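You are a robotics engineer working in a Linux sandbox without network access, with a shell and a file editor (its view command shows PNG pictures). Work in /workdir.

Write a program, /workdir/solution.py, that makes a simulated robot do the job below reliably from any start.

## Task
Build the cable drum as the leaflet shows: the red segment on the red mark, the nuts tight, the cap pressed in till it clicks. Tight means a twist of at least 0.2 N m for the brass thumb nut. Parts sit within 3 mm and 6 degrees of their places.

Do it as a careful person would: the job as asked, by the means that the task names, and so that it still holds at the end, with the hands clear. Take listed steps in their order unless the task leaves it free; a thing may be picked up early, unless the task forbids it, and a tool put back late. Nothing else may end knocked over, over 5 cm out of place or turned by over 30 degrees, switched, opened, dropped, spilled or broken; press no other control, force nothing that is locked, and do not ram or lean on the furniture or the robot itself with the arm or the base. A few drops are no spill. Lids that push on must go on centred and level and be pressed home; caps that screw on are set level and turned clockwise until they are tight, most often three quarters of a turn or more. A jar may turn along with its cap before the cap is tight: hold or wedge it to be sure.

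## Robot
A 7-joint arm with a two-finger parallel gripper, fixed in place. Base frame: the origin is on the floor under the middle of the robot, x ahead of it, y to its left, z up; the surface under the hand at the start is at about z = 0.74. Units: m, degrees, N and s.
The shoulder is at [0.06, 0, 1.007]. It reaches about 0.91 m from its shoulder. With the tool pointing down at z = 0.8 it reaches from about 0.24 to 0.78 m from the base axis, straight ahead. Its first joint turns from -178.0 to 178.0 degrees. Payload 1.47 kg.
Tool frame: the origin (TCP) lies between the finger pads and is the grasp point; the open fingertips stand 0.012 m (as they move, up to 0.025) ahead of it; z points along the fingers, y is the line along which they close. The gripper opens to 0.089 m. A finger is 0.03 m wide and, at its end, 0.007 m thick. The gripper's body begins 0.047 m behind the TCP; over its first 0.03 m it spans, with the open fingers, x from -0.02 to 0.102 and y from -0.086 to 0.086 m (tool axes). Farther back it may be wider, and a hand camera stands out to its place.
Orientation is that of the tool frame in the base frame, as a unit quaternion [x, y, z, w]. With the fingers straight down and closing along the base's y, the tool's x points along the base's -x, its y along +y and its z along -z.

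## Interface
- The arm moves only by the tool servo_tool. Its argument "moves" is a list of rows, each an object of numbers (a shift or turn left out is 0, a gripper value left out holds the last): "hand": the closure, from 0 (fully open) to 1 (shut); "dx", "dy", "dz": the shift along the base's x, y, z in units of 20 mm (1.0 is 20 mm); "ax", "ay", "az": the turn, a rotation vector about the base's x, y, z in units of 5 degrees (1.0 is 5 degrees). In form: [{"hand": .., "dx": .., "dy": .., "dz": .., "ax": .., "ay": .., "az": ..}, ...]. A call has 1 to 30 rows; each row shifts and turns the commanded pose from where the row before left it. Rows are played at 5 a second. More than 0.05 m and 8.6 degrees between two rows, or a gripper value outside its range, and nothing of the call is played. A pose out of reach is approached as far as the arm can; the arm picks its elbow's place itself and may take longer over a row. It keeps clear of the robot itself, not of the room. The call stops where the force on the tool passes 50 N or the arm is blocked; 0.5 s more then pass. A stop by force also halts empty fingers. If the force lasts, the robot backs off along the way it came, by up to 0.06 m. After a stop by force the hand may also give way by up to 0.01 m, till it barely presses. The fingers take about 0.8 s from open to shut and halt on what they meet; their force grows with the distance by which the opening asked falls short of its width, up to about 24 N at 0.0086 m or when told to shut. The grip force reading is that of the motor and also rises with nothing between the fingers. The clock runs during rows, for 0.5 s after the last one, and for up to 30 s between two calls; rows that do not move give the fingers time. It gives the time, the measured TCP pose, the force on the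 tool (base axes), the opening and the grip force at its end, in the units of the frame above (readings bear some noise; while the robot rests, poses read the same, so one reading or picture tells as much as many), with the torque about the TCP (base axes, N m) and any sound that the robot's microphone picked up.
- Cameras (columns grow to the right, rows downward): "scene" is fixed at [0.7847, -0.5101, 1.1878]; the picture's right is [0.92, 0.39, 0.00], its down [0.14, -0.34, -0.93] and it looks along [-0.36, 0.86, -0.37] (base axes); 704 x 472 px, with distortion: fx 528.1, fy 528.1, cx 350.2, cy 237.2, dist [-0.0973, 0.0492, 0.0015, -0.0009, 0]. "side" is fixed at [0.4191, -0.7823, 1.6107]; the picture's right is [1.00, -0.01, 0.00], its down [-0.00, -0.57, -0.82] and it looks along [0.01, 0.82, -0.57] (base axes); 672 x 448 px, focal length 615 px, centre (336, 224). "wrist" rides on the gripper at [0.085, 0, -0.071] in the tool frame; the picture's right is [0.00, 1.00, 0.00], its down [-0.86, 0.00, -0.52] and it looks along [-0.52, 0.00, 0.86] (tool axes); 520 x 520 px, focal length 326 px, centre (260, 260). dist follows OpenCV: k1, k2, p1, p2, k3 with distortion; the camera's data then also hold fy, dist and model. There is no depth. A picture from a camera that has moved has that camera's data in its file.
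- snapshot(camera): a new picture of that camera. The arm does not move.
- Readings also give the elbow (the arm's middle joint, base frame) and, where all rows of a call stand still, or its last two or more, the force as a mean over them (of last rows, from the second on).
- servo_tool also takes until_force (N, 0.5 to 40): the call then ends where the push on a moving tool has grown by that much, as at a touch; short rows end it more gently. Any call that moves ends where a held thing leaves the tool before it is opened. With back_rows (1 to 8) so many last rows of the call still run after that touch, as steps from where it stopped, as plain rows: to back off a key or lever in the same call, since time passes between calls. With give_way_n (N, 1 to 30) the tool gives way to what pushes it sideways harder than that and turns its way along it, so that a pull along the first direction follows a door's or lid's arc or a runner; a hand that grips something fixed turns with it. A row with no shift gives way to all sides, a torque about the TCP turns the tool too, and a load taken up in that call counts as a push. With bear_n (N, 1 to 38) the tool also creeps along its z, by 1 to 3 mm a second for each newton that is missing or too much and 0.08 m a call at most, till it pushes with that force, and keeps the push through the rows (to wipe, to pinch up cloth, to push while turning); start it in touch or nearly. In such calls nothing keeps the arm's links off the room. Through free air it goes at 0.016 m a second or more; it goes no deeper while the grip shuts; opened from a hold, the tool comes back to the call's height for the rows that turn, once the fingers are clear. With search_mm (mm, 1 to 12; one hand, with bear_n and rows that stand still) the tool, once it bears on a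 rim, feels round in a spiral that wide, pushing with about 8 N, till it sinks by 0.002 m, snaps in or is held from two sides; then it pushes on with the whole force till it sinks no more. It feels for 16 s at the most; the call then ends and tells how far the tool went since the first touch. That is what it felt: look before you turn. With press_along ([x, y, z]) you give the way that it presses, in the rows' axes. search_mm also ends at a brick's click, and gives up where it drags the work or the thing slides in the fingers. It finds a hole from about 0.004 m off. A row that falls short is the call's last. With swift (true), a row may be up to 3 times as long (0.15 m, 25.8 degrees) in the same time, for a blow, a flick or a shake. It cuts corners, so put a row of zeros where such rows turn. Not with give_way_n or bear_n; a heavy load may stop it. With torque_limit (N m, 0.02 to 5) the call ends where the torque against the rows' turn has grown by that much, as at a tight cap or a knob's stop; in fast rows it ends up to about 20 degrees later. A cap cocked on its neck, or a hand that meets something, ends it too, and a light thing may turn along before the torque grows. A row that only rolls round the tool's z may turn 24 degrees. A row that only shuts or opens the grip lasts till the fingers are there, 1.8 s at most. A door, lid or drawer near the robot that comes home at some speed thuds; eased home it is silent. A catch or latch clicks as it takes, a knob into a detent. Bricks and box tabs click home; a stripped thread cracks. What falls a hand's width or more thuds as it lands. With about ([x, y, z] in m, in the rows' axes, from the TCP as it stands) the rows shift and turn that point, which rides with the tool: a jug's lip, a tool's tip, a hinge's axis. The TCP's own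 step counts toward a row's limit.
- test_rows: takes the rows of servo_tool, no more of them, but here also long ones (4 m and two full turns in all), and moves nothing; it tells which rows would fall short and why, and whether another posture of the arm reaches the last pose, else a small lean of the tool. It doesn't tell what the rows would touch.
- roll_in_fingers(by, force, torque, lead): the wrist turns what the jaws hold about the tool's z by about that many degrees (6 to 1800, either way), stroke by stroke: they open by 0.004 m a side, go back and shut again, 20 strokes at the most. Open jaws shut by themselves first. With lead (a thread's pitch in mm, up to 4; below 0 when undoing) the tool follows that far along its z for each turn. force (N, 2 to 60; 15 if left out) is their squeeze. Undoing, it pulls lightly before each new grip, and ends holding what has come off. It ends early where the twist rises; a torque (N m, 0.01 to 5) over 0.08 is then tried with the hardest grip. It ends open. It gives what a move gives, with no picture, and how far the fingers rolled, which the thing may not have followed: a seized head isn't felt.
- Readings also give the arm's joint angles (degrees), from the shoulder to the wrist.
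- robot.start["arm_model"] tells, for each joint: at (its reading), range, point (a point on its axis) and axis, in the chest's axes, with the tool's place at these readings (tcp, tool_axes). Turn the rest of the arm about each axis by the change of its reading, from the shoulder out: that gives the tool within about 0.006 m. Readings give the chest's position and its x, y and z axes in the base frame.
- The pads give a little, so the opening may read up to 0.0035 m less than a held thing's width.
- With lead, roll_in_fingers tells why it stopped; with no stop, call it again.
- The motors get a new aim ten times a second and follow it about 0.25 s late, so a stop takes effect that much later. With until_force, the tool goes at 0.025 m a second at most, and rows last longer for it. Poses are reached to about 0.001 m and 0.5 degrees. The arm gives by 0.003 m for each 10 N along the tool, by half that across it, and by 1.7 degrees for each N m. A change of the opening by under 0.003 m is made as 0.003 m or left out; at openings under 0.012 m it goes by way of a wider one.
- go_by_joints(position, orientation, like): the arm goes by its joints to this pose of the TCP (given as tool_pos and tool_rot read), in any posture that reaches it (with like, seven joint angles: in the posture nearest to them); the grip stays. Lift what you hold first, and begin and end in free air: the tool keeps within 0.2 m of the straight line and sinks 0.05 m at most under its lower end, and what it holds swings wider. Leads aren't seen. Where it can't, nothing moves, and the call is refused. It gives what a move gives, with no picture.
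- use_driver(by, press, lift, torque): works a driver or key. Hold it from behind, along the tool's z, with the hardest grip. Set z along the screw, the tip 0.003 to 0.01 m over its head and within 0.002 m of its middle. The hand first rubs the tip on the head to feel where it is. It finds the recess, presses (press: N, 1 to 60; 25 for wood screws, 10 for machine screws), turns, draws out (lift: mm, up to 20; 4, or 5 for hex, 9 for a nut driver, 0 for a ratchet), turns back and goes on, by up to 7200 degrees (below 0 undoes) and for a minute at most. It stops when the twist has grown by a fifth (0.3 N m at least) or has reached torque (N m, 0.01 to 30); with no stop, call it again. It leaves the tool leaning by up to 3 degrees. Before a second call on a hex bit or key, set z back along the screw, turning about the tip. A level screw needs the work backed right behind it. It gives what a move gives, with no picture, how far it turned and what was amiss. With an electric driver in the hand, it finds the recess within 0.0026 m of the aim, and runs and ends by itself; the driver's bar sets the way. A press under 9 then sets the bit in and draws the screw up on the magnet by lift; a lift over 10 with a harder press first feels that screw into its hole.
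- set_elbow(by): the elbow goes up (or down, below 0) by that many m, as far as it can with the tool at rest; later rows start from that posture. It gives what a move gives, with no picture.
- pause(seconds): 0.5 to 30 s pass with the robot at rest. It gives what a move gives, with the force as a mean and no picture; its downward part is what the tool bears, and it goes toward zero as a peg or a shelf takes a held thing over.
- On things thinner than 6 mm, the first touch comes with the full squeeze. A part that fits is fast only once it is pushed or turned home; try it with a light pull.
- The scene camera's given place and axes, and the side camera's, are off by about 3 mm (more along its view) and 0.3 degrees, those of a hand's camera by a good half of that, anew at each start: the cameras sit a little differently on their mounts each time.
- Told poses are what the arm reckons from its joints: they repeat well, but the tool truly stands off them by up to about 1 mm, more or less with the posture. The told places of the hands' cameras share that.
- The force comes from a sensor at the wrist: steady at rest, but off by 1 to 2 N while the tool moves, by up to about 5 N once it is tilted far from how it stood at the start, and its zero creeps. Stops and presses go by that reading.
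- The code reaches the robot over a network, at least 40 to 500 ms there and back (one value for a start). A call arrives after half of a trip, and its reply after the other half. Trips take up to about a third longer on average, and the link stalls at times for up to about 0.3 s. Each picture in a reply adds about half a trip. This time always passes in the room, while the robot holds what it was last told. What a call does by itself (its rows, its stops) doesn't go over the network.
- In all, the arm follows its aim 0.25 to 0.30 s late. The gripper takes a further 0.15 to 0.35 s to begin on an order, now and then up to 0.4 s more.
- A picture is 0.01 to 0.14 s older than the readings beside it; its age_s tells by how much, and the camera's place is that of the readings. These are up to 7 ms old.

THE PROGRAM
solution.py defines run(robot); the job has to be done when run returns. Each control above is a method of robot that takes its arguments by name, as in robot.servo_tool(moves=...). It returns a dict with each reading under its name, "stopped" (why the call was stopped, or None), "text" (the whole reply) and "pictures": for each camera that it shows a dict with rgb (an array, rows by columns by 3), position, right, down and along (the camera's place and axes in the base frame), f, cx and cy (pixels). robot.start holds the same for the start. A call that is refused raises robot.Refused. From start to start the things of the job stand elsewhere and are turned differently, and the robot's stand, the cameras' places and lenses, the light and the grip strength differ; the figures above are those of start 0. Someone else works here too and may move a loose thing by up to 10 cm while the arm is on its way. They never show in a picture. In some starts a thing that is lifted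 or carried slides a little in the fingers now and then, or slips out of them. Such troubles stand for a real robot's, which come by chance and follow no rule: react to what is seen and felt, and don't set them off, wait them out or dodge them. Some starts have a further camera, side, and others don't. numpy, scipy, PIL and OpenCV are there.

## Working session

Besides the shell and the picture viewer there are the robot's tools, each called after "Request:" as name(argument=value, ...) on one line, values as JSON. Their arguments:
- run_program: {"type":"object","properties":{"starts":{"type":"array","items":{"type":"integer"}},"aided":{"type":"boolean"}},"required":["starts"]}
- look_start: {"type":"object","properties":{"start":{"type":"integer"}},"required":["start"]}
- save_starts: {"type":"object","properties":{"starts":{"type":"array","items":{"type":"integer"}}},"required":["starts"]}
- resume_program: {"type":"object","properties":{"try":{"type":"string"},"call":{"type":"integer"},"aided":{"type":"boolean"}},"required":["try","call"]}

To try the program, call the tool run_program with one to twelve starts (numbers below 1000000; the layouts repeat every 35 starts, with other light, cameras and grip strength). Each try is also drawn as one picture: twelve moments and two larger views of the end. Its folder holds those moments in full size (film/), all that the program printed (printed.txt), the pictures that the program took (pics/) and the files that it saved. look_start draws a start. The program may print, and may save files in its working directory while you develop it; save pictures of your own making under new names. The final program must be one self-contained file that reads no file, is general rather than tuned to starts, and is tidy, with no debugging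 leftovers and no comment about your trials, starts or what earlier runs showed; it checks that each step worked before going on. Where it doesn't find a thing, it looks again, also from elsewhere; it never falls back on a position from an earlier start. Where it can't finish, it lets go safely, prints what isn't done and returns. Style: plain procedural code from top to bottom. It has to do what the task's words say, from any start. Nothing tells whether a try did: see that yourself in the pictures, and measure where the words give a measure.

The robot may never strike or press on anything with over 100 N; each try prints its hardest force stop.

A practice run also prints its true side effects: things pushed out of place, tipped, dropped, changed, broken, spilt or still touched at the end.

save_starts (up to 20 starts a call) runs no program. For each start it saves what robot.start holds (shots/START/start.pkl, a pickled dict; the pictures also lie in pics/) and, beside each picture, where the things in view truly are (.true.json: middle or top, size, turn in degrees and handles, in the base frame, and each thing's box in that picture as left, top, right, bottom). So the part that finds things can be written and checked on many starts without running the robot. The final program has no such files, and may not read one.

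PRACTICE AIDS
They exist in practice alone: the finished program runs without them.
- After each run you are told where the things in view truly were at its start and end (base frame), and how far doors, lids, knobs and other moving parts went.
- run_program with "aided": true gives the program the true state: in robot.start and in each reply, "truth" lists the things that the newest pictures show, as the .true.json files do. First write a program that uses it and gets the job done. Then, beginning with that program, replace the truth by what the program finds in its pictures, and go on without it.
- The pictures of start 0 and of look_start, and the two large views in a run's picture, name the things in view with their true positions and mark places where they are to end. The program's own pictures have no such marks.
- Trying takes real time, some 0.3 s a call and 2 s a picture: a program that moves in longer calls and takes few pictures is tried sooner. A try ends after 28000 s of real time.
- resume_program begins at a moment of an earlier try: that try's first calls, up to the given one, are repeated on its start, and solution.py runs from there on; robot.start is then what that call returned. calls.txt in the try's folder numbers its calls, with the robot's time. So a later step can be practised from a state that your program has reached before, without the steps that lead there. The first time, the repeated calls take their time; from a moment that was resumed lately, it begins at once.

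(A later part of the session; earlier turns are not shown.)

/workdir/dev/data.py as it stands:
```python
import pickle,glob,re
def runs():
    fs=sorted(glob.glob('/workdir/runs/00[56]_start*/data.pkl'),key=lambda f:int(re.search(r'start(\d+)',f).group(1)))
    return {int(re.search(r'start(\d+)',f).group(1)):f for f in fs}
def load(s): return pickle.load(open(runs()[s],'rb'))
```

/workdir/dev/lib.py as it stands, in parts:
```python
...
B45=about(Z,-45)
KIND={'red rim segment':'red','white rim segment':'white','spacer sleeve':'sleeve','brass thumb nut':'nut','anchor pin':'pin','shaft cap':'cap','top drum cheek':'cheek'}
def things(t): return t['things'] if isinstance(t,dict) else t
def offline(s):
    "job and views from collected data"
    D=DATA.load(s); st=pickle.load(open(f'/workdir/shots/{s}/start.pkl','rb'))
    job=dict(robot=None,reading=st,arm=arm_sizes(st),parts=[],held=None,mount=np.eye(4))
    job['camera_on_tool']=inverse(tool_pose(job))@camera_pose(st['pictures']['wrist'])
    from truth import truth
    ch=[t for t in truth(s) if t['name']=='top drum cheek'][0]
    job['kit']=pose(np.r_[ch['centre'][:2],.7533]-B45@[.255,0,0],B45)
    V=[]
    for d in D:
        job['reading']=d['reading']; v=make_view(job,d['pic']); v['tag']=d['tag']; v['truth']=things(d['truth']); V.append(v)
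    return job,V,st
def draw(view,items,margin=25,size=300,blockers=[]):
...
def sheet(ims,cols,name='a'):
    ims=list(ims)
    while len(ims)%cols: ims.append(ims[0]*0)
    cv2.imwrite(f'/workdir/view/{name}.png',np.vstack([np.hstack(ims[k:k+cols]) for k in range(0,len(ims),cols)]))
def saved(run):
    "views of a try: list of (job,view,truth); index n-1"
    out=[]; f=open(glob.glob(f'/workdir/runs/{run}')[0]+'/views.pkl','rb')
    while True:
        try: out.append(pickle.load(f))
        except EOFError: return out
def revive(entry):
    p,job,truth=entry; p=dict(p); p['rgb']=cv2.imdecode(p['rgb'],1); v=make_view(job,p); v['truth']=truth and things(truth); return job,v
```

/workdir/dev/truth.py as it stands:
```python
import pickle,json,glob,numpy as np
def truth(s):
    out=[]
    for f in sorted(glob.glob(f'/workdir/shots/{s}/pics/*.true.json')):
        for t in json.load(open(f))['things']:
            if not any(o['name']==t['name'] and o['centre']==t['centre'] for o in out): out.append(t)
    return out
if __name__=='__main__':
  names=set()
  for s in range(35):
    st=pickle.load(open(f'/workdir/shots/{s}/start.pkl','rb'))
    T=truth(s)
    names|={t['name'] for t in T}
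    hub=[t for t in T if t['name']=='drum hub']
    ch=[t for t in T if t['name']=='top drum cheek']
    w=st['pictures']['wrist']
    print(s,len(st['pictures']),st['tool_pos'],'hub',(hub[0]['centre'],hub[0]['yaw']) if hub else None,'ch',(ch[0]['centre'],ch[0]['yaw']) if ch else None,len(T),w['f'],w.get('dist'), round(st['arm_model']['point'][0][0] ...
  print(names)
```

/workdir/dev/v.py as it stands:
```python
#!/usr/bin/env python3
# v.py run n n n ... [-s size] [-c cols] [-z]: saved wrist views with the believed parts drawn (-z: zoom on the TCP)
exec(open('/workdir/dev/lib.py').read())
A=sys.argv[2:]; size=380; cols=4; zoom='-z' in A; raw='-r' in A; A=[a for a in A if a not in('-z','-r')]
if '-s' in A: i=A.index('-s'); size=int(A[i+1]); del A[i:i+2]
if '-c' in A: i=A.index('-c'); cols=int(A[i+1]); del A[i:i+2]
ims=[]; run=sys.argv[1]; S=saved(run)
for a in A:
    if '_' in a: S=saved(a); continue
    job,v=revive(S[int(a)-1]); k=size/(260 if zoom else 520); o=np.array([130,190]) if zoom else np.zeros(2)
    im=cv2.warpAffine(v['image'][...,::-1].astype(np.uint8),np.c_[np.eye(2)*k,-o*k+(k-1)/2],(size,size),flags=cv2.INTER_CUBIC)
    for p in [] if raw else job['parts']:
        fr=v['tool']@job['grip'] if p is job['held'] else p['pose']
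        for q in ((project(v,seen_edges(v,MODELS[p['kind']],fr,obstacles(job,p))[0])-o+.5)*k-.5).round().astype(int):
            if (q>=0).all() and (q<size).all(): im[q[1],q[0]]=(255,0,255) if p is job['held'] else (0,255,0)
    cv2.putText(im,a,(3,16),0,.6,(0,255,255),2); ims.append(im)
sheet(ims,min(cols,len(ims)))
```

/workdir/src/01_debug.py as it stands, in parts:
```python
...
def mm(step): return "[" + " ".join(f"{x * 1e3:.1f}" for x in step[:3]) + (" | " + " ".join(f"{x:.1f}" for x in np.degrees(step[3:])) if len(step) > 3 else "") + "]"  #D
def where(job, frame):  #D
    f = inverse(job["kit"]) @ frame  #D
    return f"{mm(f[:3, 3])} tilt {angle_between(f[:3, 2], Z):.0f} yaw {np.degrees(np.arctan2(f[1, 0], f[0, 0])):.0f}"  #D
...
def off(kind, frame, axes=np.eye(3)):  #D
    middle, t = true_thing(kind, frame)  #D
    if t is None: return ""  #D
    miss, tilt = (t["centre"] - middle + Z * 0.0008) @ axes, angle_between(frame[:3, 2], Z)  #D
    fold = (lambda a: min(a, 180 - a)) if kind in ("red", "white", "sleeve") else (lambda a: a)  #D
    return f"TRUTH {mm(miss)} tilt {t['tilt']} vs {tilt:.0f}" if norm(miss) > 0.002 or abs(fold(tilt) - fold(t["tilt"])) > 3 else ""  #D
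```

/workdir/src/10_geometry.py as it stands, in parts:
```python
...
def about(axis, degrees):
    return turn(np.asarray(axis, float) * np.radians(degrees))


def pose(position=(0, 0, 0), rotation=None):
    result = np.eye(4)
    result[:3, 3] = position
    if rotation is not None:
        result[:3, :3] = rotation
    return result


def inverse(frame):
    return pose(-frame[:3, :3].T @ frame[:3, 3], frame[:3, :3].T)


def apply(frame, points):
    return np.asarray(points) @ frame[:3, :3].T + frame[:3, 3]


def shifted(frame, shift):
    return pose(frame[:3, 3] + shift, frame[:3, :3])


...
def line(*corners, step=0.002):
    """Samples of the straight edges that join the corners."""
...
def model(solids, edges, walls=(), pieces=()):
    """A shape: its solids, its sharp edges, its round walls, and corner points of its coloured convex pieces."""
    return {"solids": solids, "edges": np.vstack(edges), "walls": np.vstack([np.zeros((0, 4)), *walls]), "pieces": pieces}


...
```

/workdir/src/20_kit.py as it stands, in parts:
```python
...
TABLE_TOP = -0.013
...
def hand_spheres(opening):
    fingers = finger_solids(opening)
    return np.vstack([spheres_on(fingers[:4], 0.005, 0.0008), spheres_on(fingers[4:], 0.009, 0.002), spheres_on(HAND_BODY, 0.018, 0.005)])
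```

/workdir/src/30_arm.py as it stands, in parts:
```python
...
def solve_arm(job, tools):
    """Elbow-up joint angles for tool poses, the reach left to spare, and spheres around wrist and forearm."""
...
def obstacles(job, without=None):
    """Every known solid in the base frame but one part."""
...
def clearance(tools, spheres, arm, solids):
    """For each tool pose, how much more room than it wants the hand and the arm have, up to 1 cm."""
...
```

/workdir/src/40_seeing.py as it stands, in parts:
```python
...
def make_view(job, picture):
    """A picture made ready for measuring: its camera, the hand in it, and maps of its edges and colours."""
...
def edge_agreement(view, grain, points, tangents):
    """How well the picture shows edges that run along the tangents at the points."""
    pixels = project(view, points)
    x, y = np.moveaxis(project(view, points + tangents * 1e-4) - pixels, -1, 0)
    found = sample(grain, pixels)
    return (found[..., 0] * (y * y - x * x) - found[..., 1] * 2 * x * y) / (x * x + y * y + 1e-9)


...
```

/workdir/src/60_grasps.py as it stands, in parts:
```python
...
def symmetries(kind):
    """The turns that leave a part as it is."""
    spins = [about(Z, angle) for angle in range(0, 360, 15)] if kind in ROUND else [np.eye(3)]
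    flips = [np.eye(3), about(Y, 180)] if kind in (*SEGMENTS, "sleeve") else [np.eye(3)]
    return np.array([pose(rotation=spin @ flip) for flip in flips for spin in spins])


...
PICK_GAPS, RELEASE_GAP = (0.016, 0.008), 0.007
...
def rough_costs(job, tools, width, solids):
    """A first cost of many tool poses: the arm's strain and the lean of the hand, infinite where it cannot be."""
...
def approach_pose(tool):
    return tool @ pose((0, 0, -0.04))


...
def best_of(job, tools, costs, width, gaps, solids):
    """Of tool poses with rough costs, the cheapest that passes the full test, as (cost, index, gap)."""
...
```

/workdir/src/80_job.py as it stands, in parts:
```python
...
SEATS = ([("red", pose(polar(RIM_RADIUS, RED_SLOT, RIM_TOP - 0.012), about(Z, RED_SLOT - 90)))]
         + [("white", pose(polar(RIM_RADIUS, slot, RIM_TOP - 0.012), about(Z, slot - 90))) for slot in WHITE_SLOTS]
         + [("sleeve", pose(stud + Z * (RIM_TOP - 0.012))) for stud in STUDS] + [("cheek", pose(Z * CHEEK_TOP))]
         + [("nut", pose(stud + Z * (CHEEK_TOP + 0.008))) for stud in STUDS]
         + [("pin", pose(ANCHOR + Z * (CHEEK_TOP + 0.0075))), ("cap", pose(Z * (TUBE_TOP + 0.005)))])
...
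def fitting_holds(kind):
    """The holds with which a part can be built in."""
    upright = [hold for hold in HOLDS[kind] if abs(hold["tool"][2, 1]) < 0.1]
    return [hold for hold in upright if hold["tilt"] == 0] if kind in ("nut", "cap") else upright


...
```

Request:
run_program(starts=[0,3,13], aided=true)

```text
start 0: the program ran to its end; ended at 461 s after 237 calls; force stops 0; side effects: none; picture: runs/015_start0/film.png
truly, at the start (base frame, m): red rim segment middle [0.355, 0.433, 0.765], turned -43.0 degrees; white rim segment middle [0.28, 0.48, 0.765], turned -136.0 degrees; white rim segment middle [0.411, 0.489, 0.765], turned -47.0 degrees; white rim segment middle [0.269, 0.628, 0.763], turned 100.0 degrees; white rim segment middle [0.298, 0.376, 0.765], turned -44.0 degrees; white rim segment middle [0.188, 0.488, 0.765], turned -136.0 degrees; top drum cheek middle [0.687, 0.136, 0.771], turned -45.0 degrees; spacer sleeve middle [0.182, 0.409, 0.766], turned 127.0 degrees; spacer sleeve middle [0.244, 0.364, 0.766], turned 123.0 degrees; spacer sleeve middle [0.325, 0.551, 0.766], turned -119.0 degrees; anchor pin middle [0.646, -0.019, 0.776], turned -45.0 degrees; brass thumb nut middle [0.375, 0.24, 0.761], turned -72.0 degrees; brass thumb nut middle [0.472, 0.161, 0.761], turned 71.0 degrees; brass thumb nut middle [0.532, 0.066, 0.761], turned 120.0 degrees; shaft cap middle [0.592, 0.033, 0.763], turned -45.0 degrees; drum hub middle [0.507, 0.316, 0.798], turned -45.0 degrees
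truly, at the end (base frame, m): red rim segment middle [0.452, 0.26, 0.799], turned -45.0 degrees; white rim segment middle [0.487, 0.392, 0.799], turned -165.0 degrees; white rim segment middle [0.563, 0.371, 0.799], turned 135.0 degrees; white rim segment middle [0.431, 0.336, 0.799], turned -105.0 degrees; white rim segment middle [0.528, 0.24, 0.799], turned 15.0 degrees; white rim segment middle [0.583, 0.295, 0.799], turned 75.0 degrees; top drum cheek middle [0.687, 0.136, 0.771], turned -45.0 degrees; spacer sleeve middle [0.455, 0.302, 0.8], turned 86.0 degrees; spacer sleeve middle [0.521, 0.369, 0.8], turned 93.0 degrees; spacer sleeve middle [0.545, 0.278, 0.8], turned -117.0 degrees; anchor pin middle [0.646, -0.019, 0.776], turned -45.0 degrees; brass thumb nut middle [0.375, 0.24, 0.761], turned -72.0 degrees; brass thumb nut middle [0.472, 0.161, 0.761], turned 71.0 degrees; brass thumb nut middle [0.532, 0.066, 0.761], turned 120.0 degrees; shaft cap middle [0.592, 0.033, 0.763], turned -45.0 degrees; drum hub middle [0.507, 0.316, 0.798], turned -45.0 degrees
Not done, still to be built in: top drum cheek, brass thumb nut, brass thumb nut, brass thumb nut, anchor pin, shaft cap.

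start 3: the program ran to its end; ended at 620 s after 321 calls; force stops 0; side effects: none; picture: runs/015_start3/film.png
truly, at the start (base frame, m): red rim segment middle [0.284, 0.433, 0.765], turned -43.0 degrees; white rim segment middle [0.198, 0.548, 0.765], turned 138.0 degrees; white rim segment middle [0.341, 0.489, 0.765], turned -47.0 degrees; white rim segment middle [0.234, 0.617, 0.765], turned -180.0 degrees; white rim segment middle [0.227, 0.376, 0.765], turned -44.0 degrees; white rim segment middle [0.111, 0.511, 0.765], turned 14.0 degrees; top drum cheek middle [0.617, 0.136, 0.771], turned -45.0 degrees; spacer sleeve middle [0.135, 0.346, 0.748], turned -42.0 degrees; spacer sleeve middle [0.305, 0.252, 0.766], turned -45.0 degrees; spacer sleeve middle [0.303, 0.185, 0.748], turned 133.0 degrees; anchor pin middle [0.577, -0.039, 0.775], turned -83.0 degrees; brass thumb nut middle [0.385, 0.172, 0.761], turned -45.0 degrees; brass thumb nut middle [0.446, 0.12, 0.761], turned -49.0 degrees; brass thumb nut middle [0.47, 0.088, 0.761], turned -45.0 degrees; shaft cap middle [0.538, 0.012, 0.763], turned 161.0 degrees; drum hub middle [0.436, 0.316, 0.798], turned -45.0 degrees
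truly, at the end (base frame, m): red rim segment middle [0.381, 0.26, 0.799], turned -45.0 degrees; white rim segment middle [0.361, 0.336, 0.799], turned -105.0 degrees; white rim segment middle [0.456, 0.24, 0.799], turned 15.0 degrees; white rim segment middle [0.416, 0.392, 0.799], turned -165.0 degrees; white rim segment middle [0.512, 0.296, 0.799], turned 75.0 degrees; white rim segment middle [0.492, 0.372, 0.799], turned 135.0 degrees; top drum cheek middle [0.617, 0.136, 0.771], turned -45.0 degrees; spacer sleeve middle [0.135, 0.346, 0.748], turned -42.0 degrees; spacer sleeve middle [0.45, 0.369, 0.8], turned -45.0 degrees; spacer sleeve middle [0.475, 0.277, 0.8], turned 177.0 degrees; anchor pin middle [0.6, -0.128, 0.749], turned -176.0 degrees; brass thumb nut middle [0.385, 0.172, 0.761], turned -45.0 degrees; brass thumb nut middle [0.445, 0.12, 0.761], turned -49.0 degrees; brass thumb nut middle [0.47, 0.088, 0.761], turned -45.0 degrees; shaft cap middle [0.538, 0.012, 0.763], turned 161.0 degrees; drum leaflet middle [0.573, 0.476, 0.873], turned -43.0 degrees
Not done, still to be built in: spacer sleeve, top drum cheek, brass thumb nut, brass thumb nut, brass thumb nut, anchor pin, shaft cap.

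start 13: the program ran to its end; ended at 601 s after 270 calls; force stops 0; side effects: none; picture: runs/015_start13/film.png
truly, at the start (base frame, m): red rim segment middle [0.461, 0.468, 0.765], turned -43.0 degrees; white rim segment middle [0.362, 0.598, 0.765], turned -33.0 degrees; white rim segment middle [0.518, 0.524, 0.765], turned -47.0 degrees; white rim segment middle [0.481, 0.647, 0.763], turned -133.0 degrees; white rim segment middle [0.404, 0.411, 0.765], turned -44.0 degrees; white rim segment middle [0.264, 0.557, 0.763], turned -29.0 degrees; top drum cheek middle [0.793, 0.171, 0.771], turned -45.0 degrees; spacer sleeve middle [0.243, 0.466, 0.748], turned -51.0 degrees; spacer sleeve middle [0.357, 0.341, 0.748], turned -45.0 degrees; spacer sleeve middle [0.468, 0.518, 0.766], turned 62.0 degrees; anchor pin middle [0.752, 0.017, 0.776], turned -45.0 degrees; brass thumb nut middle [0.561, 0.208, 0.761], turned -45.0 degrees; brass thumb nut middle [0.593, 0.171, 0.761], turned 80.0 degrees; brass thumb nut middle [0.646, 0.123, 0.761], turned -45.0 degrees; shaft cap middle [0.698, 0.068, 0.763], turned -45.0 degrees; drum parts board middle [0.592, 0.33, 0.76], turned -45.0 degrees
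truly, at the end (base frame, m): red rim segment middle [0.558, 0.296, 0.799], turned -45.0 degrees; white rim segment middle [0.381, 0.527, 0.765], turned -30.0 degrees; white rim segment middle [0.518, 0.524, 0.765], turned -47.0 degrees; white rim segment middle [0.481, 0.647, 0.763], turned -133.0 degrees; white rim segment middle [0.404, 0.411, 0.765], turned -44.0 degrees; white rim segment middle [0.263, 0.558, 0.763], turned -29.0 degrees; top drum cheek middle [0.793, 0.171, 0.771], turned -45.0 degrees; spacer sleeve middle [0.243, 0.466, 0.748], turned -51.0 degrees; spacer sleeve middle [0.357, 0.341, 0.748], turned -45.0 degrees; spacer sleeve middle [0.468, 0.518, 0.766], turned 62.0 degrees; anchor pin middle [0.752, 0.017, 0.776], turned -45.0 degrees; brass thumb nut middle [0.561, 0.208, 0.761], turned -45.0 degrees; brass thumb nut middle [0.593, 0.171, 0.761], turned 80.0 degrees; brass thumb nut middle [0.646, 0.123, 0.761], turned -45.0 degrees; shaft cap middle [0.698, 0.068, 0.763], turned -45.0 degrees; drum hub middle [0.613, 0.351, 0.798], turned -45.0 degrees
Not done, still to be built in: white rim segment, white rim segment, white rim segment, white rim segment, white rim segment, spacer sleeve, spacer sleeve, spacer sleeve, top drum cheek, brass thumb nut, brass thumb nut, brass thumb nut, anchor pin, shaft cap.
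```

```bash
cd /workdir && N=22 python3 dev/r.py 015
```

```text
== 0 Not done, still to be built in: top drum cheek, brass thumb nut, brass thumb nut, brass th t 444
 57 found pin 0.71 [335.1 -137.8 33.6] tilt 0 yaw 45 TRUTH [-0.4 -0.4 3.4] tilt 0 vs 0
 57 found sleeve 0.66 [-219.7 -152.0 12.0] tilt 0 yaw 45 TRUTH [-0.6 -0.1 2.0] tilt 0 vs 0
6:white 305 slid 44 0.75 [1.3 -0.3 1.2 | 0.3 2.6 -0.8] 
6:white 305 slid 44 0.75 [1.3 -0.3 1.2 | 0.3 2.5 -0.8] 
7:sleeve 348 grip 49 0.62 [-0.4 -0.1 -0.0 | 0.0 0.1 0.0] TRUTH [0.8 0.1 -2.0] tilt 0 vs 0
7:sleeve 358 lowered [-0.1 -0.0 0.0] [-0.1 -0.4 -0.8 | 0.1 -0.0 -0.0] [0.0, -0.4, 1.2]
8:sleeve 400 lowered [-0.1 -0.1 0.0] [0.2 -0.2 -2.2 | -0.0 -0.0 -0.0] [-0.1, -0.2, 0.2]
9:sleeve 441 lowered [0.2 0.0 -0.0] [-0.2 -0.6 -1.0 | 0.2 -0.3 -0.5] [-0.6, 0.1, 0.6]
== 3 Not done, still to be built in: spacer sleeve, top drum cheek, brass thumb nut, brass thum t 615
 59 found pin 0.6 [352.7 -152.4 33.6] tilt 0 yaw 45 TRUTH [-1.4 2.3 2.7] tilt 6 vs 0
 59 found sleeve 0.61 [-48.5 -137.6 12.0] tilt 0 yaw 45 TRUTH [-0.3 -0.9 2.3] tilt 0 vs 0
 59 found sleeve 0.43 [-219.8 223.4 -0.1] tilt 63 yaw 93 TRUTH [-134.6 -377.2 14.4] tilt 0 vs 63
4:white 226 grip 34 0.27 [1.2 -0.5 0.0 | -0.0 -0.2 -0.1] TRUTH [2.5 -0.6 1.6] tilt 0 vs 0
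4:white 226 slid 34 0.76 [3.8 -0.2 2.1 | -0.1 0.3 1.7] 
4:white 234 grip 36 0.35 [1.2 0.0 0.0 | -0.0 -0.4 -0.0] TRUTH [-0.2 -0.3 4.1] tilt 1 vs 0
4:white 234 slid 36 0.76 [-0.1 -0.0 4.4 | 0.1 0.1 0.1] 
4:white 234 slid 36 0.76 [-0.1 -0.0 4.5 | 0.1 0.0 0.1] 
4:white 239 lowered [-0.3 -0.1 0.0] [0.6 0.1 0.4 | -0.1 0.1 -0.0] [0.1, 0.6, 0.3]
5:white 272 call 128 F [0.0, 1.1, -0.1] {'stopped': 'row 15: the held thing left the tool', 'heard': 'thud'}
5:white 272 travel failed True [116.5 -141.0 -52.9 | 0.3 -0.1 -55.4] [24.1, 5.2, 29.7, 122.8, -3.3, 52.7, -14.9] [ 31. 8. 0. 128. -0. 44. 16.]
5:white 272 carry failed False
5:white 272 DROPPED [-110.8 -23.6 149.8] tilt 180 yaw 116
5:white 282 found white 0.84 [-153.6 -19.5 12.2] tilt 0 yaw -52 
5:white 295 inspect white [43, 44] 0.8 [-189.7 50.0 14.0] tilt 1 yaw 178 moved [0.2 -0.5 1.7] 
7:sleeve 367 inspect sleeve [53, 54] 0.64 [-48.2 -138.0 12.1] tilt 0 yaw 45 moved [-0.1 -0.5 0.0] TRUTH [-0.2 -0.5 2.2] tilt 0 vs 0
7:sleeve 375 last look 55 0.65 [-0.4 -0.7 0.0 | -0.0 -0.0 -0.0] TRUTH [-0.2 -0.5 2.2] tilt 0 vs 0
7:sleeve 385 grip 56 0.7 [-0.5 0.1 -0.0 | -0.0 0.1 0.0] TRUTH [-0.2 -0.4 -2.0] tilt 0 vs 0
7:sleeve 389 grip 57 0.7 [-0.1 0.2 -0.0 | 0.0 0.1 -0.0] TRUTH [0.7 -0.5 -1.9] tilt 0 vs 0
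7:sleeve 392 lowered [-0.1 0.0 -0.0] [0.2 -0.2 20.1 | -0.5 0.2 -0.1] [0.0, 0.5, 0.3]
7:sleeve 393 grip 58 0.71 [0.0 -0.2 -0.0 | -0.0 -0.0 0.0] TRUTH [0.2 -0.3 -2.1] tilt 1 vs 0
7:sleeve 398 lowered [-0.2 0.0 -0.0] [-0.6 -0.4 -2.0 | 0.0 0.4 -0.0] [0.1, 0.5, 0.0]
... 53 more
== 13 Not done, still to be built in: white rim segment, white rim segment, white rim segment, w t 592
 64 found pin 0.56 [336.4 -136.1 33.6] tilt 0 yaw 45 TRUTH [-1.2 0.5 3.8] tilt 0 vs 0
 64 found sleeve 0.6 [-220.9 13.4 12.2] tilt 0 yaw 45 TRUTH [0.4 0.2 2.2] tilt 0 vs 0
2:white 146 plan None
2:white 146 aside plan ( (0.44), {'width': 0.0236, 'tilt': 0, 'aside': 0, 'cost': 0.0}, '[-300.0 -23.0 12.0] tilt 0 yaw 45')
2:white 185 inspect white [25, 26] 0.78 [-299.5 -22.0 14.5] tilt 0 yaw -165 moved [1.0 -0.7 0.8] 
2:white 185 plan None
2:white 185 aside plan ( (0.43), {'width': 0.0236, 'tilt': 0, 'aside': 0, 'cost': 0.0}, '[-288.0 -47.0 12.0] tilt 0 yaw 45')
2:white 224 inspect white [29, 30] 0.78 [-286.3 -46.9 14.6] tilt 1 yaw -165 moved [0.9 -0.7 0.2] 
2:white 224 plan None
2:white 224 aside plan ( (0.43), {'width': 0.0236, 'tilt': 0, 'aside': 0, 'cost': 0.0}, '[-288.0 -47.0 12.0] tilt 0 yaw 45')
2:white 262 inspect white [33, 34] 0.78 [-287.2 -45.6 14.1] tilt 0 yaw -165 moved [1.4 -0.4 -0.5] 
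2:white 262 plan None
2:white 262 aside plan ( (0.43), {'width': 0.0236, 'tilt': 0, 'aside': 0, 'cost': 0.0}, '[-288.0 -47.0 12.0] tilt 0 yaw 45')
2:white 301 inspect white [37, 38] 0.78 [-287.2 -46.1 14.0] tilt 0 yaw -165 moved [0.8 -0.6 -0.1] 
2:white 301 plan None
2:white 301 aside plan ( (0.43), {'width': 0.0236, 'tilt': 0, 'aside': 0, 'cost': 0.0}, '[-288.0 -47.0 12.0] tilt 0 yaw 45')
2:white 340 inspect white [41, 42] 0.78 [-286.9 -46.3 13.9] tilt 0 yaw -165 moved [1.1 -0.6 -0.0] 
2:white 340 plan None
2:white 340 aside plan ( (0.43), {'width': 0.0236, 'tilt': 0, 'aside': 0, 'cost': 0.0}, '[-288.0 -47.0 12.0] tilt 0 yaw 45')
2:white 377 inspect white [45, 46] 0.78 [-286.6 -45.8 14.1] tilt 0 yaw -165 moved [1.0 -0.9 0.3] 
2:white 377 plan None
2:white 377 aside plan ( (0.43), {'width': 0.0236, 'tilt': 0, 'aside': 0, 'cost': 0.0}, '[-288.0 -47.0 12.0] tilt 0 yaw 45')
... 16 more
```

```bash
cd /workdir && sed -i 's/ + Z \* 0.0008) @ axes/ - Z * 0.0003) @ axes/; s/norm(miss) > 0.002 or/norm(miss) > 0.0025 or/' src/01_debug.py && awk '/STEP sleeve/{c++} c>=2' runs/015_start3/log.txt | grep -v "seed\|touch\|  grip \|gripped" | cut -c1-165 | head -n 48
```

```text
401 STEP sleeve 48
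410  inspect sleeve [60, 61] 0.53 [-1.8 -187.5 -4.9] tilt 90 yaw 179 moved [-0.6 0.2 0.2] 
410  plan None
410  aside plan None
410  aside plan (np.float64(1.33), {'width': 0.016, 'tilt': 90, 'aside': 0, 'cost': np.float64(0.0)}, '[-192.0 -35.0 8.0] tilt 90 yaw -180')
423  last look 62 0.64 [-0.0 -0.1 -0.0 | -0.0 0.0 0.0] 
446  inspect sleeve [64, 65] 0.69 [-190.5 -35.2 8.1] tilt 90 yaw -15 moved [1.4 -1.3 -0.2] TRUTH [-0.4 -0.9 2.2] tilt 90 vs 90
446  plan (5.47, [0.016, 70.0, 0.0, 0.04], '[75.7 0.0 78.9] tilt 110 yaw 180')
452  last look 66 0.52 [-0.4 -0.6 0.0 | 0.0 -0.0 -0.1] TRUTH [-0.4 -0.8 2.2] tilt 90 vs 90
471   lowered [-0.3 -0.0 0.0] [-0.4 -0.1 -2.0 | -0.0 0.0 0.1] [0.4, 0.5, 0.3]
475   seated 68 0.55 [-0.1 -0.5 -0.0 | 0.0 0.0 0.0] 
475 STEP sleeve 57
485  inspect sleeve [69] 0.32 [-217.7 234.6 -3.7] tilt 98 yaw -90 moved [9.4 6.5 -3.6] TRUTH [0.9 -266.8 52.0] tilt 0 vs 98
527   gone pin -0.03 [352.7 -152.4 33.6] tilt 0 yaw 45 [79, 80]
527   found pin 0.62 [419.7 -190.8 -2.8] tilt 90 yaw -125 
527   found sleeve 0.43 [-222.1 292.7 0.3] tilt 53 yaw 98 TRUTH [-37.0 -310.9 48.0] tilt 0 vs 53
547  inspect sleeve [81, 82] 0.4 [-219.0 295.6 -3.3] tilt 75 yaw 92 moved [4.3 -0.2 -3.6] TRUTH [-41.3 -310.7 51.6] tilt 0 vs 75
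547  plan None
547  aside plan None
547  aside plan None
554  inspect sleeve [83, 84] 0.41 [-218.9 295.9 -3.3] tilt 76 yaw 92 moved [0.3 0.1 -0.0] TRUTH [-41.6 -310.9 51.6] tilt 0 vs 76
554  plan None
554  aside plan None
554  aside plan None
561  inspect sleeve [85, 86] 0.4 [-219.1 296.0 -3.3] tilt 76 yaw 91 moved [-0.1 0.3 -0.0] TRUTH [-41.5 -311.1 51.6] tilt 0 vs 76
561  plan None
561  aside plan None
561  aside plan None
568  inspect sleeve [87, 88] 0.39 [-219.4 296.3 -3.3] tilt 68 yaw 92 moved [-0.0 0.4 0.0] TRUTH [-41.5 -311.6 51.6] tilt 0 vs 68
568  plan None
568  aside plan None
568  aside plan None
574  inspect sleeve [89, 90] 0.37 [-220.3 294.6 -0.9] tilt 68 yaw 95 moved [-1.9 -0.6 2.4] TRUTH [-39.6 -310.9 49.2] tilt 0 vs 68
574  plan None
574  aside plan None
574  aside plan None
581  inspect sleeve [91, 92] 0.4 [-218.9 295.8 -3.3] tilt 76 yaw 92 moved [1.9 -0.1 -2.3] TRUTH [-41.5 -310.8 51.6] tilt 0 vs 76
581  plan None
581  aside plan None
581  aside plan None
588  inspect sleeve [93, 94] 0.4 [-219.0 295.8 -3.3] tilt 104 yaw -89 moved [-0.0 0.0 -0.1] TRUTH [-41.5 -310.9 51.6] tilt 0 vs 104
588  plan None
588  aside plan None
588  aside plan None
595  inspect sleeve [95, 96] 0.42 [-219.0 296.0 -3.3] tilt 76 yaw 91 moved [0.1 0.2 0.0] TRUTH [-41.6 -311.0 51.6] tilt 0 vs 76
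595  plan None
595  aside plan None
595  aside plan None
```

```bash
cd /workdir && cat > dev/t_seats.py <<'E'
exec(open('/workdir/dev/lib.py').read())
job,v=revive(saved('015_start13')[22]); k0=job['kit'].copy()
for hub in [(.613,.351)]+[tuple(map(float,a.split(','))) for a in sys.argv[1:]]:
  job['kit']=pose((*hub,.7533),k0[:3,:3]); job['parts']=[]; job['held']=None; print(hub)
  for kind,seat in SEATS:
    seat=job['kit']@seat; solids=obstacles(job); out=[]; reach=0
    for hold in fitting_holds(kind):
        tools=seat@symmetries(kind)@hold['tool']
        joints,spare,_=solve_arm(job,tools); reach+=(spare>.005).any()
        c,i,_=best_of(job,tools,rough_costs(job,tools,hold['width'],solids),hold['width'],(RELEASE_GAP,),solids)
        if np.isfinite(c): out.append((round(c+hold['cost'],2),hold['tilt'],round(spare[i]*1e3)))
    print(' ',kind,where(job,seat)[:22],len(out),'of',reach,'in reach of',len(fitting_holds(kind)),[tuple(map(float,o)) for o in sorted(out)[:3]])
    job['parts'].append(dict(kind=kind,pose=seat,built=True))
E
python3 dev/t_seats.py
```

```text
(0.613, 0.351)
  red [-0.0 -83.0 47.0] tilt 126 of 180 in reach of 180 [(0.0, 0.0, 146.0), (0.2, 0.0, 146.0), (0.42, -12.0, 129.0)]
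  white [0.0 83.0 47.0] tilt 0 0 of 28 in reach of 180 []
  white [71.9 41.5 47.0] tilt  38 of 93 in reach of 180 [(0.96, 12.0, 33.0), (1.18, 12.0, 46.0), (1.46, 12.0, 33.0)]
  white [-71.9 41.5 47.0] tilt 80 of 105 in reach of 180 [(0.0, 0.0, 37.0), (0.42, 12.0, 88.0), (0.5, 0.0, 37.0)]
  white [71.9 -41.5 47.0] tilt 65 of 135 in reach of 180 [(0.0, 0.0, 87.0), (0.42, 12.0, 141.0), (0.5, 0.0, 86.0)]
  white [-71.9 -41.5 47.0] til 89 of 156 in reach of 180 [(0.0, 0.0, 119.0), (0.42, -12.0, 71.0), (0.5, 0.0, 109.0)]
  sleeve [-27.0 46.8 47.0] tilt 65 of 572 in reach of 572 [(0.17, 10.0, 65.0), (0.34, 10.0, 69.0), (0.45, 10.0, 65.0)]
  sleeve [54.0 0.0 47.0] tilt 0 120 of 572 in reach of 572 [(0.17, -10.0, 66.0), (0.17, 10.0, 66.0), (0.31, -10.0, 39.0)]
  sleeve [-27.0 -46.8 47.0] til 94 of 572 in reach of 572 [(0.17, -10.0, 67.0), (0.31, 10.0, 157.0), (0.32, 10.0, 152.0)]
  cheek [0.0 0.0 64.0] tilt 0  93 of 110 in reach of 120 [(0.0, 0.0, 64.0), (0.0, 0.0, 64.0), (0.0, 0.0, 64.0)]
  nut [-27.0 46.8 72.0] tilt 4 of 4 in reach of 4 [(1.3, 0.0, 23.0), (1.3, 0.0, 23.0), (1.48, 0.0, 23.0)]
  nut [54.0 0.0 72.0] tilt 0 4 of 4 in reach of 4 [(0.04, 0.0, 50.0), (0.18, 0.0, 50.0), (0.32, 0.0, 50.0)]
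  nut [-27.0 -46.8 72.0] til 4 of 4 in reach of 4 [(0.04, 0.0, 114.0), (0.18, 0.0, 114.0), (0.32, 0.0, 114.0)]
  pin [0.0 -83.0 71.5] tilt  81 of 684 in reach of 880 [(0.51, 0.0, 143.0), (0.7, 0.0, 143.0), (0.87, -10.0, 152.0)]
  cap [0.0 0.0 94.5] tilt 0  2 of 4 in reach of 4 [(0.7, 0.0, 59.0), (1.01, 0.0, 60.0)]
```

```bash
cd /workdir && cat > /tmp/t.py <<'E'
exec(open('/workdir/dev/lib.py').read())
job,v=revive(saved('015_start13')[22]); job['parts']=[]; job['held']=None
kind,seat=SEATS[1]; seat=job['kit']@seat; solids=obstacles(job)
print(job['arm'])
for k,hold in enumerate(fitting_holds(kind)):
    if k%3: continue
    tool=seat@hold['tool']; j,spare,arm=solve_arm(job,[tool,approach_pose(tool),shifted(tool,Z*.035)])
    if spare[0]<-.012: continue
    cl=[clearance([tool],hand_spheres(.0306),arm[:1],[s])[0] for s in solids]; i=int(np.argmin(cl))
    print(hold['tilt'],where(job,tool),j[0].round(),(spare*1e3).round(),round(cl[i]*1e3,1),solids[i][0],np.round(solids[i][1],3))
E
python3 /tmp/t.py; python3 dev/v.py 015_start3 82 69 -s 450
```

```text
{'shoulder': array([0.06 , 0.   , 1.007]), 'links': array([[ 0.053,  0.293],
       [-0.077,  0.342],
       [-0.076,  0.247]])}
12 [-4.2 82.2 66.6] tilt 168 yaw 0 [ 38.  75.   0.  23. -12.  81.  85.] [-5. -8. -9.] 0.5 disc [0.004]
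25 [-8.5 82.2 65.2] tilt 155 yaw -0 [ 42.  74.   0.  27. -26.  79.  93.] [ 0. -2. -2.] -4.8 disc [0.004]
38 [-12.3 82.2 62.8] tilt 142 yaw 0 [ 46.  76.   0.  28. -39.  80. 100.] [ 1. -1. -0.] -4.5 disc [0.004]
-12 [-4.2 82.2 66.6] tilt 168 yaw 180 [ 38.  75.   0.  23. -12.  81. -95.] [-5. -8. -9.] 0.5 disc [0.004]
-25 [-8.5 82.2 65.2] tilt 155 yaw 180 [ 42.  74.   0.  27. -26.  79. -87.] [ 0. -2. -2.] -4.8 disc [0.004]
0 [-11.4 81.4 67.0] tilt 180 yaw 8 [35. 75.  0. 23. -0. 82. 72.] [-11. -16. -15.] 0.6 disc [0.004]
12 [-15.6 80.8 66.6] tilt 168 yaw 8 [ 38.  68.   0.  37. -12.  73.  79.] [5. 3. 1.] -3.8 disc [0.004]
25 [-19.8 80.2 65.2] tilt 155 yaw 8 [ 42.  63.   0.  49. -27.  66.  90.] [16. 16. 14.] -3.8 disc [0.004]
38 [-23.7 79.7 62.8] tilt 142 yaw 8 [ 46.  63.   0.  53. -42.  66. 101.] [22. 23. 21.] -3.8 disc [0.004]
0 [-11.4 81.4 67.0] tilt 180 yaw -172 [  35.   75.    0.   23.   -0.   82. -108.] [-11. -16. -15.] 0.6 disc [0.004]
-12 [-15.6 80.8 66.6] tilt 168 yaw -172 [  38.   68.    0.   37.  -12.   73. -101.] [5. 3. 1.] -3.8 disc [0.004]
-25 [-19.8 80.2 65.2] tilt 155 yaw -172 [ 42.  63.   0.  49. -27.  66. -90.] [16. 16. 14.] -3.8 disc [0.004]
0 [-19.9 79.8 67.0] tilt 180 yaw 14 [35. 75.  0. 23.  0. 82. 67.] [ -8. -13. -12.] -1.9 disc [0.004]
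12 [-23.9 78.8 66.6] tilt 168 yaw 14 [ 39.  63.   0.  46. -12.  68.  74.] [13. 11.  9.] -2.0 disc [0.004]
25 [-28.1 77.7 65.2] tilt 155 yaw 14 [ 42.  58.   0.  57. -28.  60.  87.] [29. 31. 27.] -3.8 disc [0.004]
38 [-31.9 76.8 62.8] tilt 142 yaw 14 [ 46.  57.   0.  63. -44.  59. 100.] [38. 42. 38.] -3.8 disc [0.004]
0 [-19.9 79.8 67.0] tilt 180 yaw -166 [  35.   75.    0.   23.    0.   82. -113.] [ -8. -13. -12.] -1.9 disc [0.004]
-12 [-23.9 78.8 66.6] tilt 168 yaw -166 [  39.   63.    0.   46.  -12.   68. -106.] [13. 11.  9.] -2.0 disc [0.004]
-25 [-28.1 77.7 65.2] tilt 155 yaw -166 [ 42.  58.   0.  57. -28.  60. -93.] [29. 31. 27.] -3.8 disc [0.004]
```

View /workdir/view/a.png

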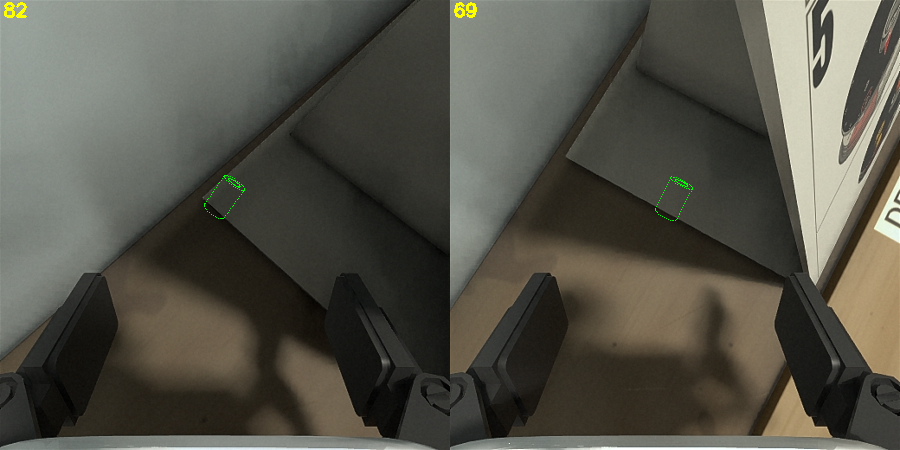

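```bash
cd /workdir && grep "seed sleeve" runs/015_start3/log.txt | cut -c1-100 | head -n 22; python3 - <<'E'
import sys; sys.path.insert(0,'/workdir/dev')
from truth import truth
import numpy as np
for s in range(35):
    T=truth(s); c=[t for t in T if t['name']=='top drum cheek'][0]; l=[t for t in T if 'leaflet' in t['name']]
    if l: d=np.array(l[0]['centre'][:2])-c['centre'][:2]; print((round((d[0]-d[1])/2**.5*1e3+255),round((d[0]+d[1])/2**.5*1e3),l[0]['yaw']),end=' ')
print(l[0])
E
python3 dev/v.py 015_start3 9 10 11 -s 500
```

```text
59    seed sleeve 0.93 [-234.0 -188.0 0.0] [10, 11, 8] 0.4
59    seed sleeve 0.9 [-3.0 -188.0 0.0] [12, 11, 13] 0.51
59    seed sleeve 0.86 [-48.0 -137.0 0.0] [12, 11] 0.61
59    seed sleeve 0.85 [-228.0 181.0 0.0] [6] 0.32
59    seed sleeve 0.82 [-225.0 151.0 0.0] [5, 6] 0.24
59    seed sleeve 0.8 [-225.0 127.0 0.0] [5, 6] 0.27
59    seed sleeve 0.77 [-231.0 211.0 0.0] [6] 0.43
59    seed sleeve 0.47 [-255.0 -173.0 0.0] [10, 8, 9] 0.22
59    seed sleeve 0.46 [-240.0 109.0 0.0] [5, 6] 0.27
59    seed sleeve 0.46 [-243.0 193.0 0.0] [6] 0.15
485    seed sleeve 0.77 [-228.0 250.0 0.0] [69] 0.31
485    seed sleeve 0.77 [-228.0 277.0 0.0] [69] 0.37
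485    seed sleeve 0.76 [-228.0 226.0 0.0] [69] 0.22
485    seed sleeve 0.69 [-228.0 202.0 0.0] [69] 0.33
485    seed sleeve 0.68 [-228.0 163.0 0.0] [69] 0.4
485    seed sleeve 0.39 [-282.0 121.0 0.0] [69] 0.21
485    seed sleeve 0.31 [-252.0 172.0 0.0] [69] 0.23
527    seed sleeve 0.94 [-234.0 -188.0 0.0] [76, 75, 74] 0.33
527    seed sleeve 0.77 [-228.0 130.0 0.0] [70, 71] 0.24
527    seed sleeve 0.77 [-237.0 253.0 0.0] [71] 0.17
527    seed sleeve 0.76 [-234.0 277.0 0.0] [71] 0.43
527    seed sleeve 0.74 [-228.0 163.0 0.0] [70] 0.36Traceback (most recent call last):
  File "<stdin>", line 7, in <module>
IndexError: list index out of range
```

View /workdir/view/a.png

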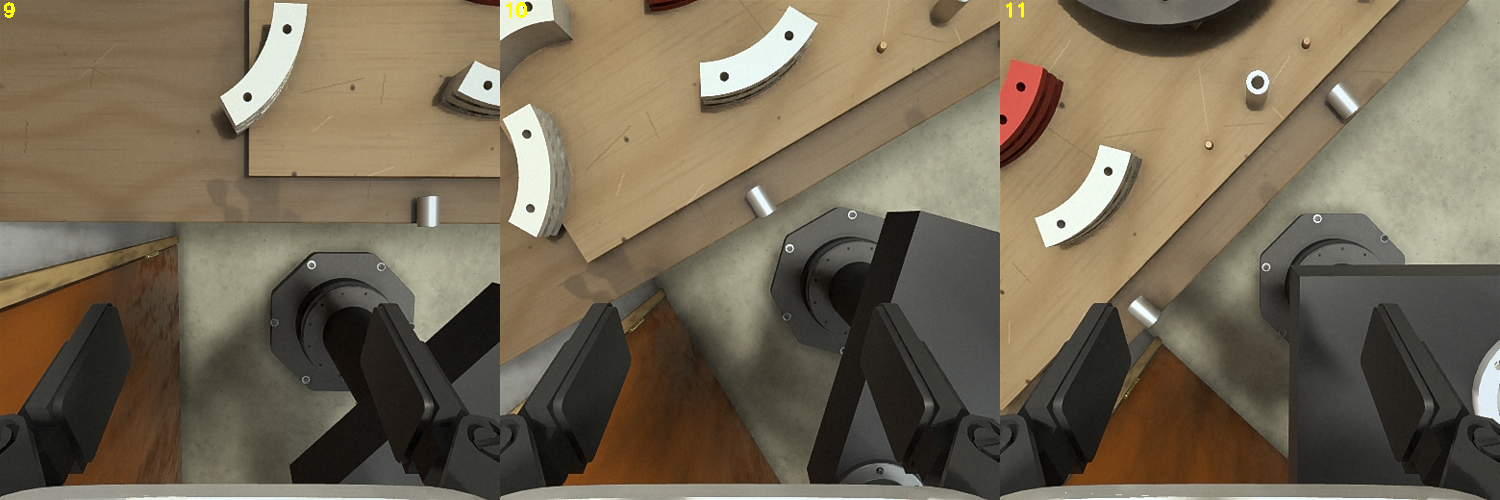

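```bash
cd /workdir && python3 - <<'E'
exec(open('dev/lib.py').read())
def show(tag,T,hub):
    l=[t for t in T if 'leaflet' in t['name']]
    if l: d=np.array(l[0]['centre'][:2])-hub; print(tag,(round((d[0]-d[1])/2**.5*1e3),round((d[0]+d[1])/2**.5*1e3),l[0]['yaw']),l[0]['size'],end='; '); return True
for s in (17,27,30,1,11,18,19,20,25,33,34,5,7):
    for d in DATA.load(s):
        T=things(d['truth']); h=[t for t in T if t['name']=='drum hub']
        if h and show(s,T,np.array(h[0]['centre'][:2])): break
for run in ('015_start0','015_start3','015_start13'):
    S=saved(run); k=0
    for n,e in enumerate(S):
        if n in (0,1,2,5,len(S)-1): show(f'{run[-2:]}:{n}',things(e[2]),S[-1][1]['kit'][:2,3])
E
```

```text
t3:101 (-18, 214, -44.0) [0.42, 0.193, 0.265]; 13:5 (-40, 218, -45.0) [0.42, 0.193, 0.265]; 
```

```bash
cd /workdir && cat > /tmp/t.py <<'E'
exec(open('/workdir/dev/lib.py').read())
from truth import truth
L=model([],[line((-.21,0,0),(-.21,0,.297),(.21,0,.297),(.21,0,0),(-.21,0,0),step=.01)])
ims=[]
for s in range(35):
    st=pickle.load(open(f'/workdir/shots/{s}/start.pkl','rb')); job=dict(reading=st,mount=np.eye(4))
    ch=[t for t in truth(s) if t['name']=='top drum cheek'][0]; kit=pose(np.r_[ch['centre'][:2],.7533]-B45@[.255,0,0],B45)
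    V=[make_view(job,p) for k,p in st['pictures'].items() if k!='wrist']; best=(-9,)
    grid=np.mgrid[-.14:.14:.003,-.02:.04:.003,0:1].reshape(3,-1).T+[0,.115,TABLE_TOP]; G=[cv2.GaussianBlur(v['grain'],(0,0),1.2) for v in V]
    for yaw in range(-8,9,2):
        R=kit[:3,:3]@about(Z,yaw)@about(X,-27.6); P=apply(kit,grid)
        sc=sum(edge_agreement(v,g,P[:,None]+L['edges'][:,:3]@R.T,L['edges'][:,3:]@R.T).mean(1) for v,g in zip(V,G))/len(V)
        if sc.max()>best[0]: best=(sc.max(),grid[sc.argmax()],yaw,pose(P[sc.argmax()],R))
    print(s,round(best[0],2),mm(best[1][:2]),best[2],end=' | ')
    if s in(3,13,20,30): ims.append(draw(V[0],[(L,best[3])],20,380))
sheet(ims,4)
E
python3 /tmp/t.py
```

```text
0 0.45 [-8.0 122.0] 0 | 1 0.41 [64.0 134.0] 0 | 2 0.41 [-2.0 134.0] 0 | 3 0.5 [-8.0 110.0] 0 | 4 0.4 [-8.0 128.0] 0 | 5 0.48 [-2.0 122.0] 0 | 6 0.44 [4.0 110.0] 0 | 7 0.45 [-2.0 137.0] 0 | 8 0.39 [1.0 128.0] 0 | 9 0.48 [-2.0 122.0] 0 | 10 0.5 [-8.0 134.0] 0 | 11 0.45 [13.0 131.0] -2 | 12 0.39 [-5.0 122.0] 0 | 13 0.53 [-47.0 140.0] 0 | 14 0.5 [-2.0 125.0] 0 | 15 0.5 [-2.0 122.0] 0 | 16 0.4 [-11.0 128.0] 0 | 17 0.37 [-32.0 140.0] -2 | 18 0.48 [-8.0 134.0] 0 | 19 0.48 [4.0 128.0] 0 | 20 0.44 [-5.0 131.0] 0 | 21 0.45 [-8.0 131.0] 0 | 22 0.36 [-50.0 131.0] 0 | 23 0.45 [1.0 125.0] 0 | 24 0.42 [10.0 134.0] 0 | 25 0.45 [-5.0 122.0] -2 | 26 0.5 [4.0 134.0] 2 | 27 0.43 [1.0 122.0] 0 | 28 0.46 [-20.0 128.0] 0 | 29 0.43 [19.0 131.0] 2 | 30 0.5 [31.0 134.0] 0 | 31 0.49 [1.0 131.0] 0 | 32 0.43 [52.0 134.0] 0 | 33 0.46 [-11.0 125.0] -2 | 34 0.48 [-2.0 128.0] 0 | 
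```

```bash
cd /workdir && python3 - <<'E'
exec(open('dev/lib.py').read())
from truth import truth
for s in range(35):
    T=truth(s); ch=[t for t in T if t['name']=='top drum cheek'][0]; kit=pose(np.r_[ch['centre'][:2],.7533]-B45@[.255,0,0],B45)
    for t in T:
        if t['name'] in KIND:
            p=apply(inverse(kit),t['centre'])*1e3
            if p[1]>62 and abs(p[0])<350: print(s,KIND[t['name']],p.round(),end='; ')
E
```

```text
5 sleeve [-297.  129.   -5.]; 6 white [-346.   91.   12.]; 7 white [-321.  108.   12.]; 8 white [-309.   66.   12.]; 9 white [-319.   91.   12.]; 11 sleeve [-277.  118.   -5.]; 12 white [-306.  112.   11.]; 13 white [-302.  116.   10.]; 14 white [-344.   93.   12.]; 15 white [-335.   98.   12.]; 18 white [-316.  139.    2.]; 19 sleeve [-264.   99.   13.]; 29 white [-286.  122.    5.]; 30 white [-340.  101.   12.]; 34 white [-342.  100.   12.]; 
```

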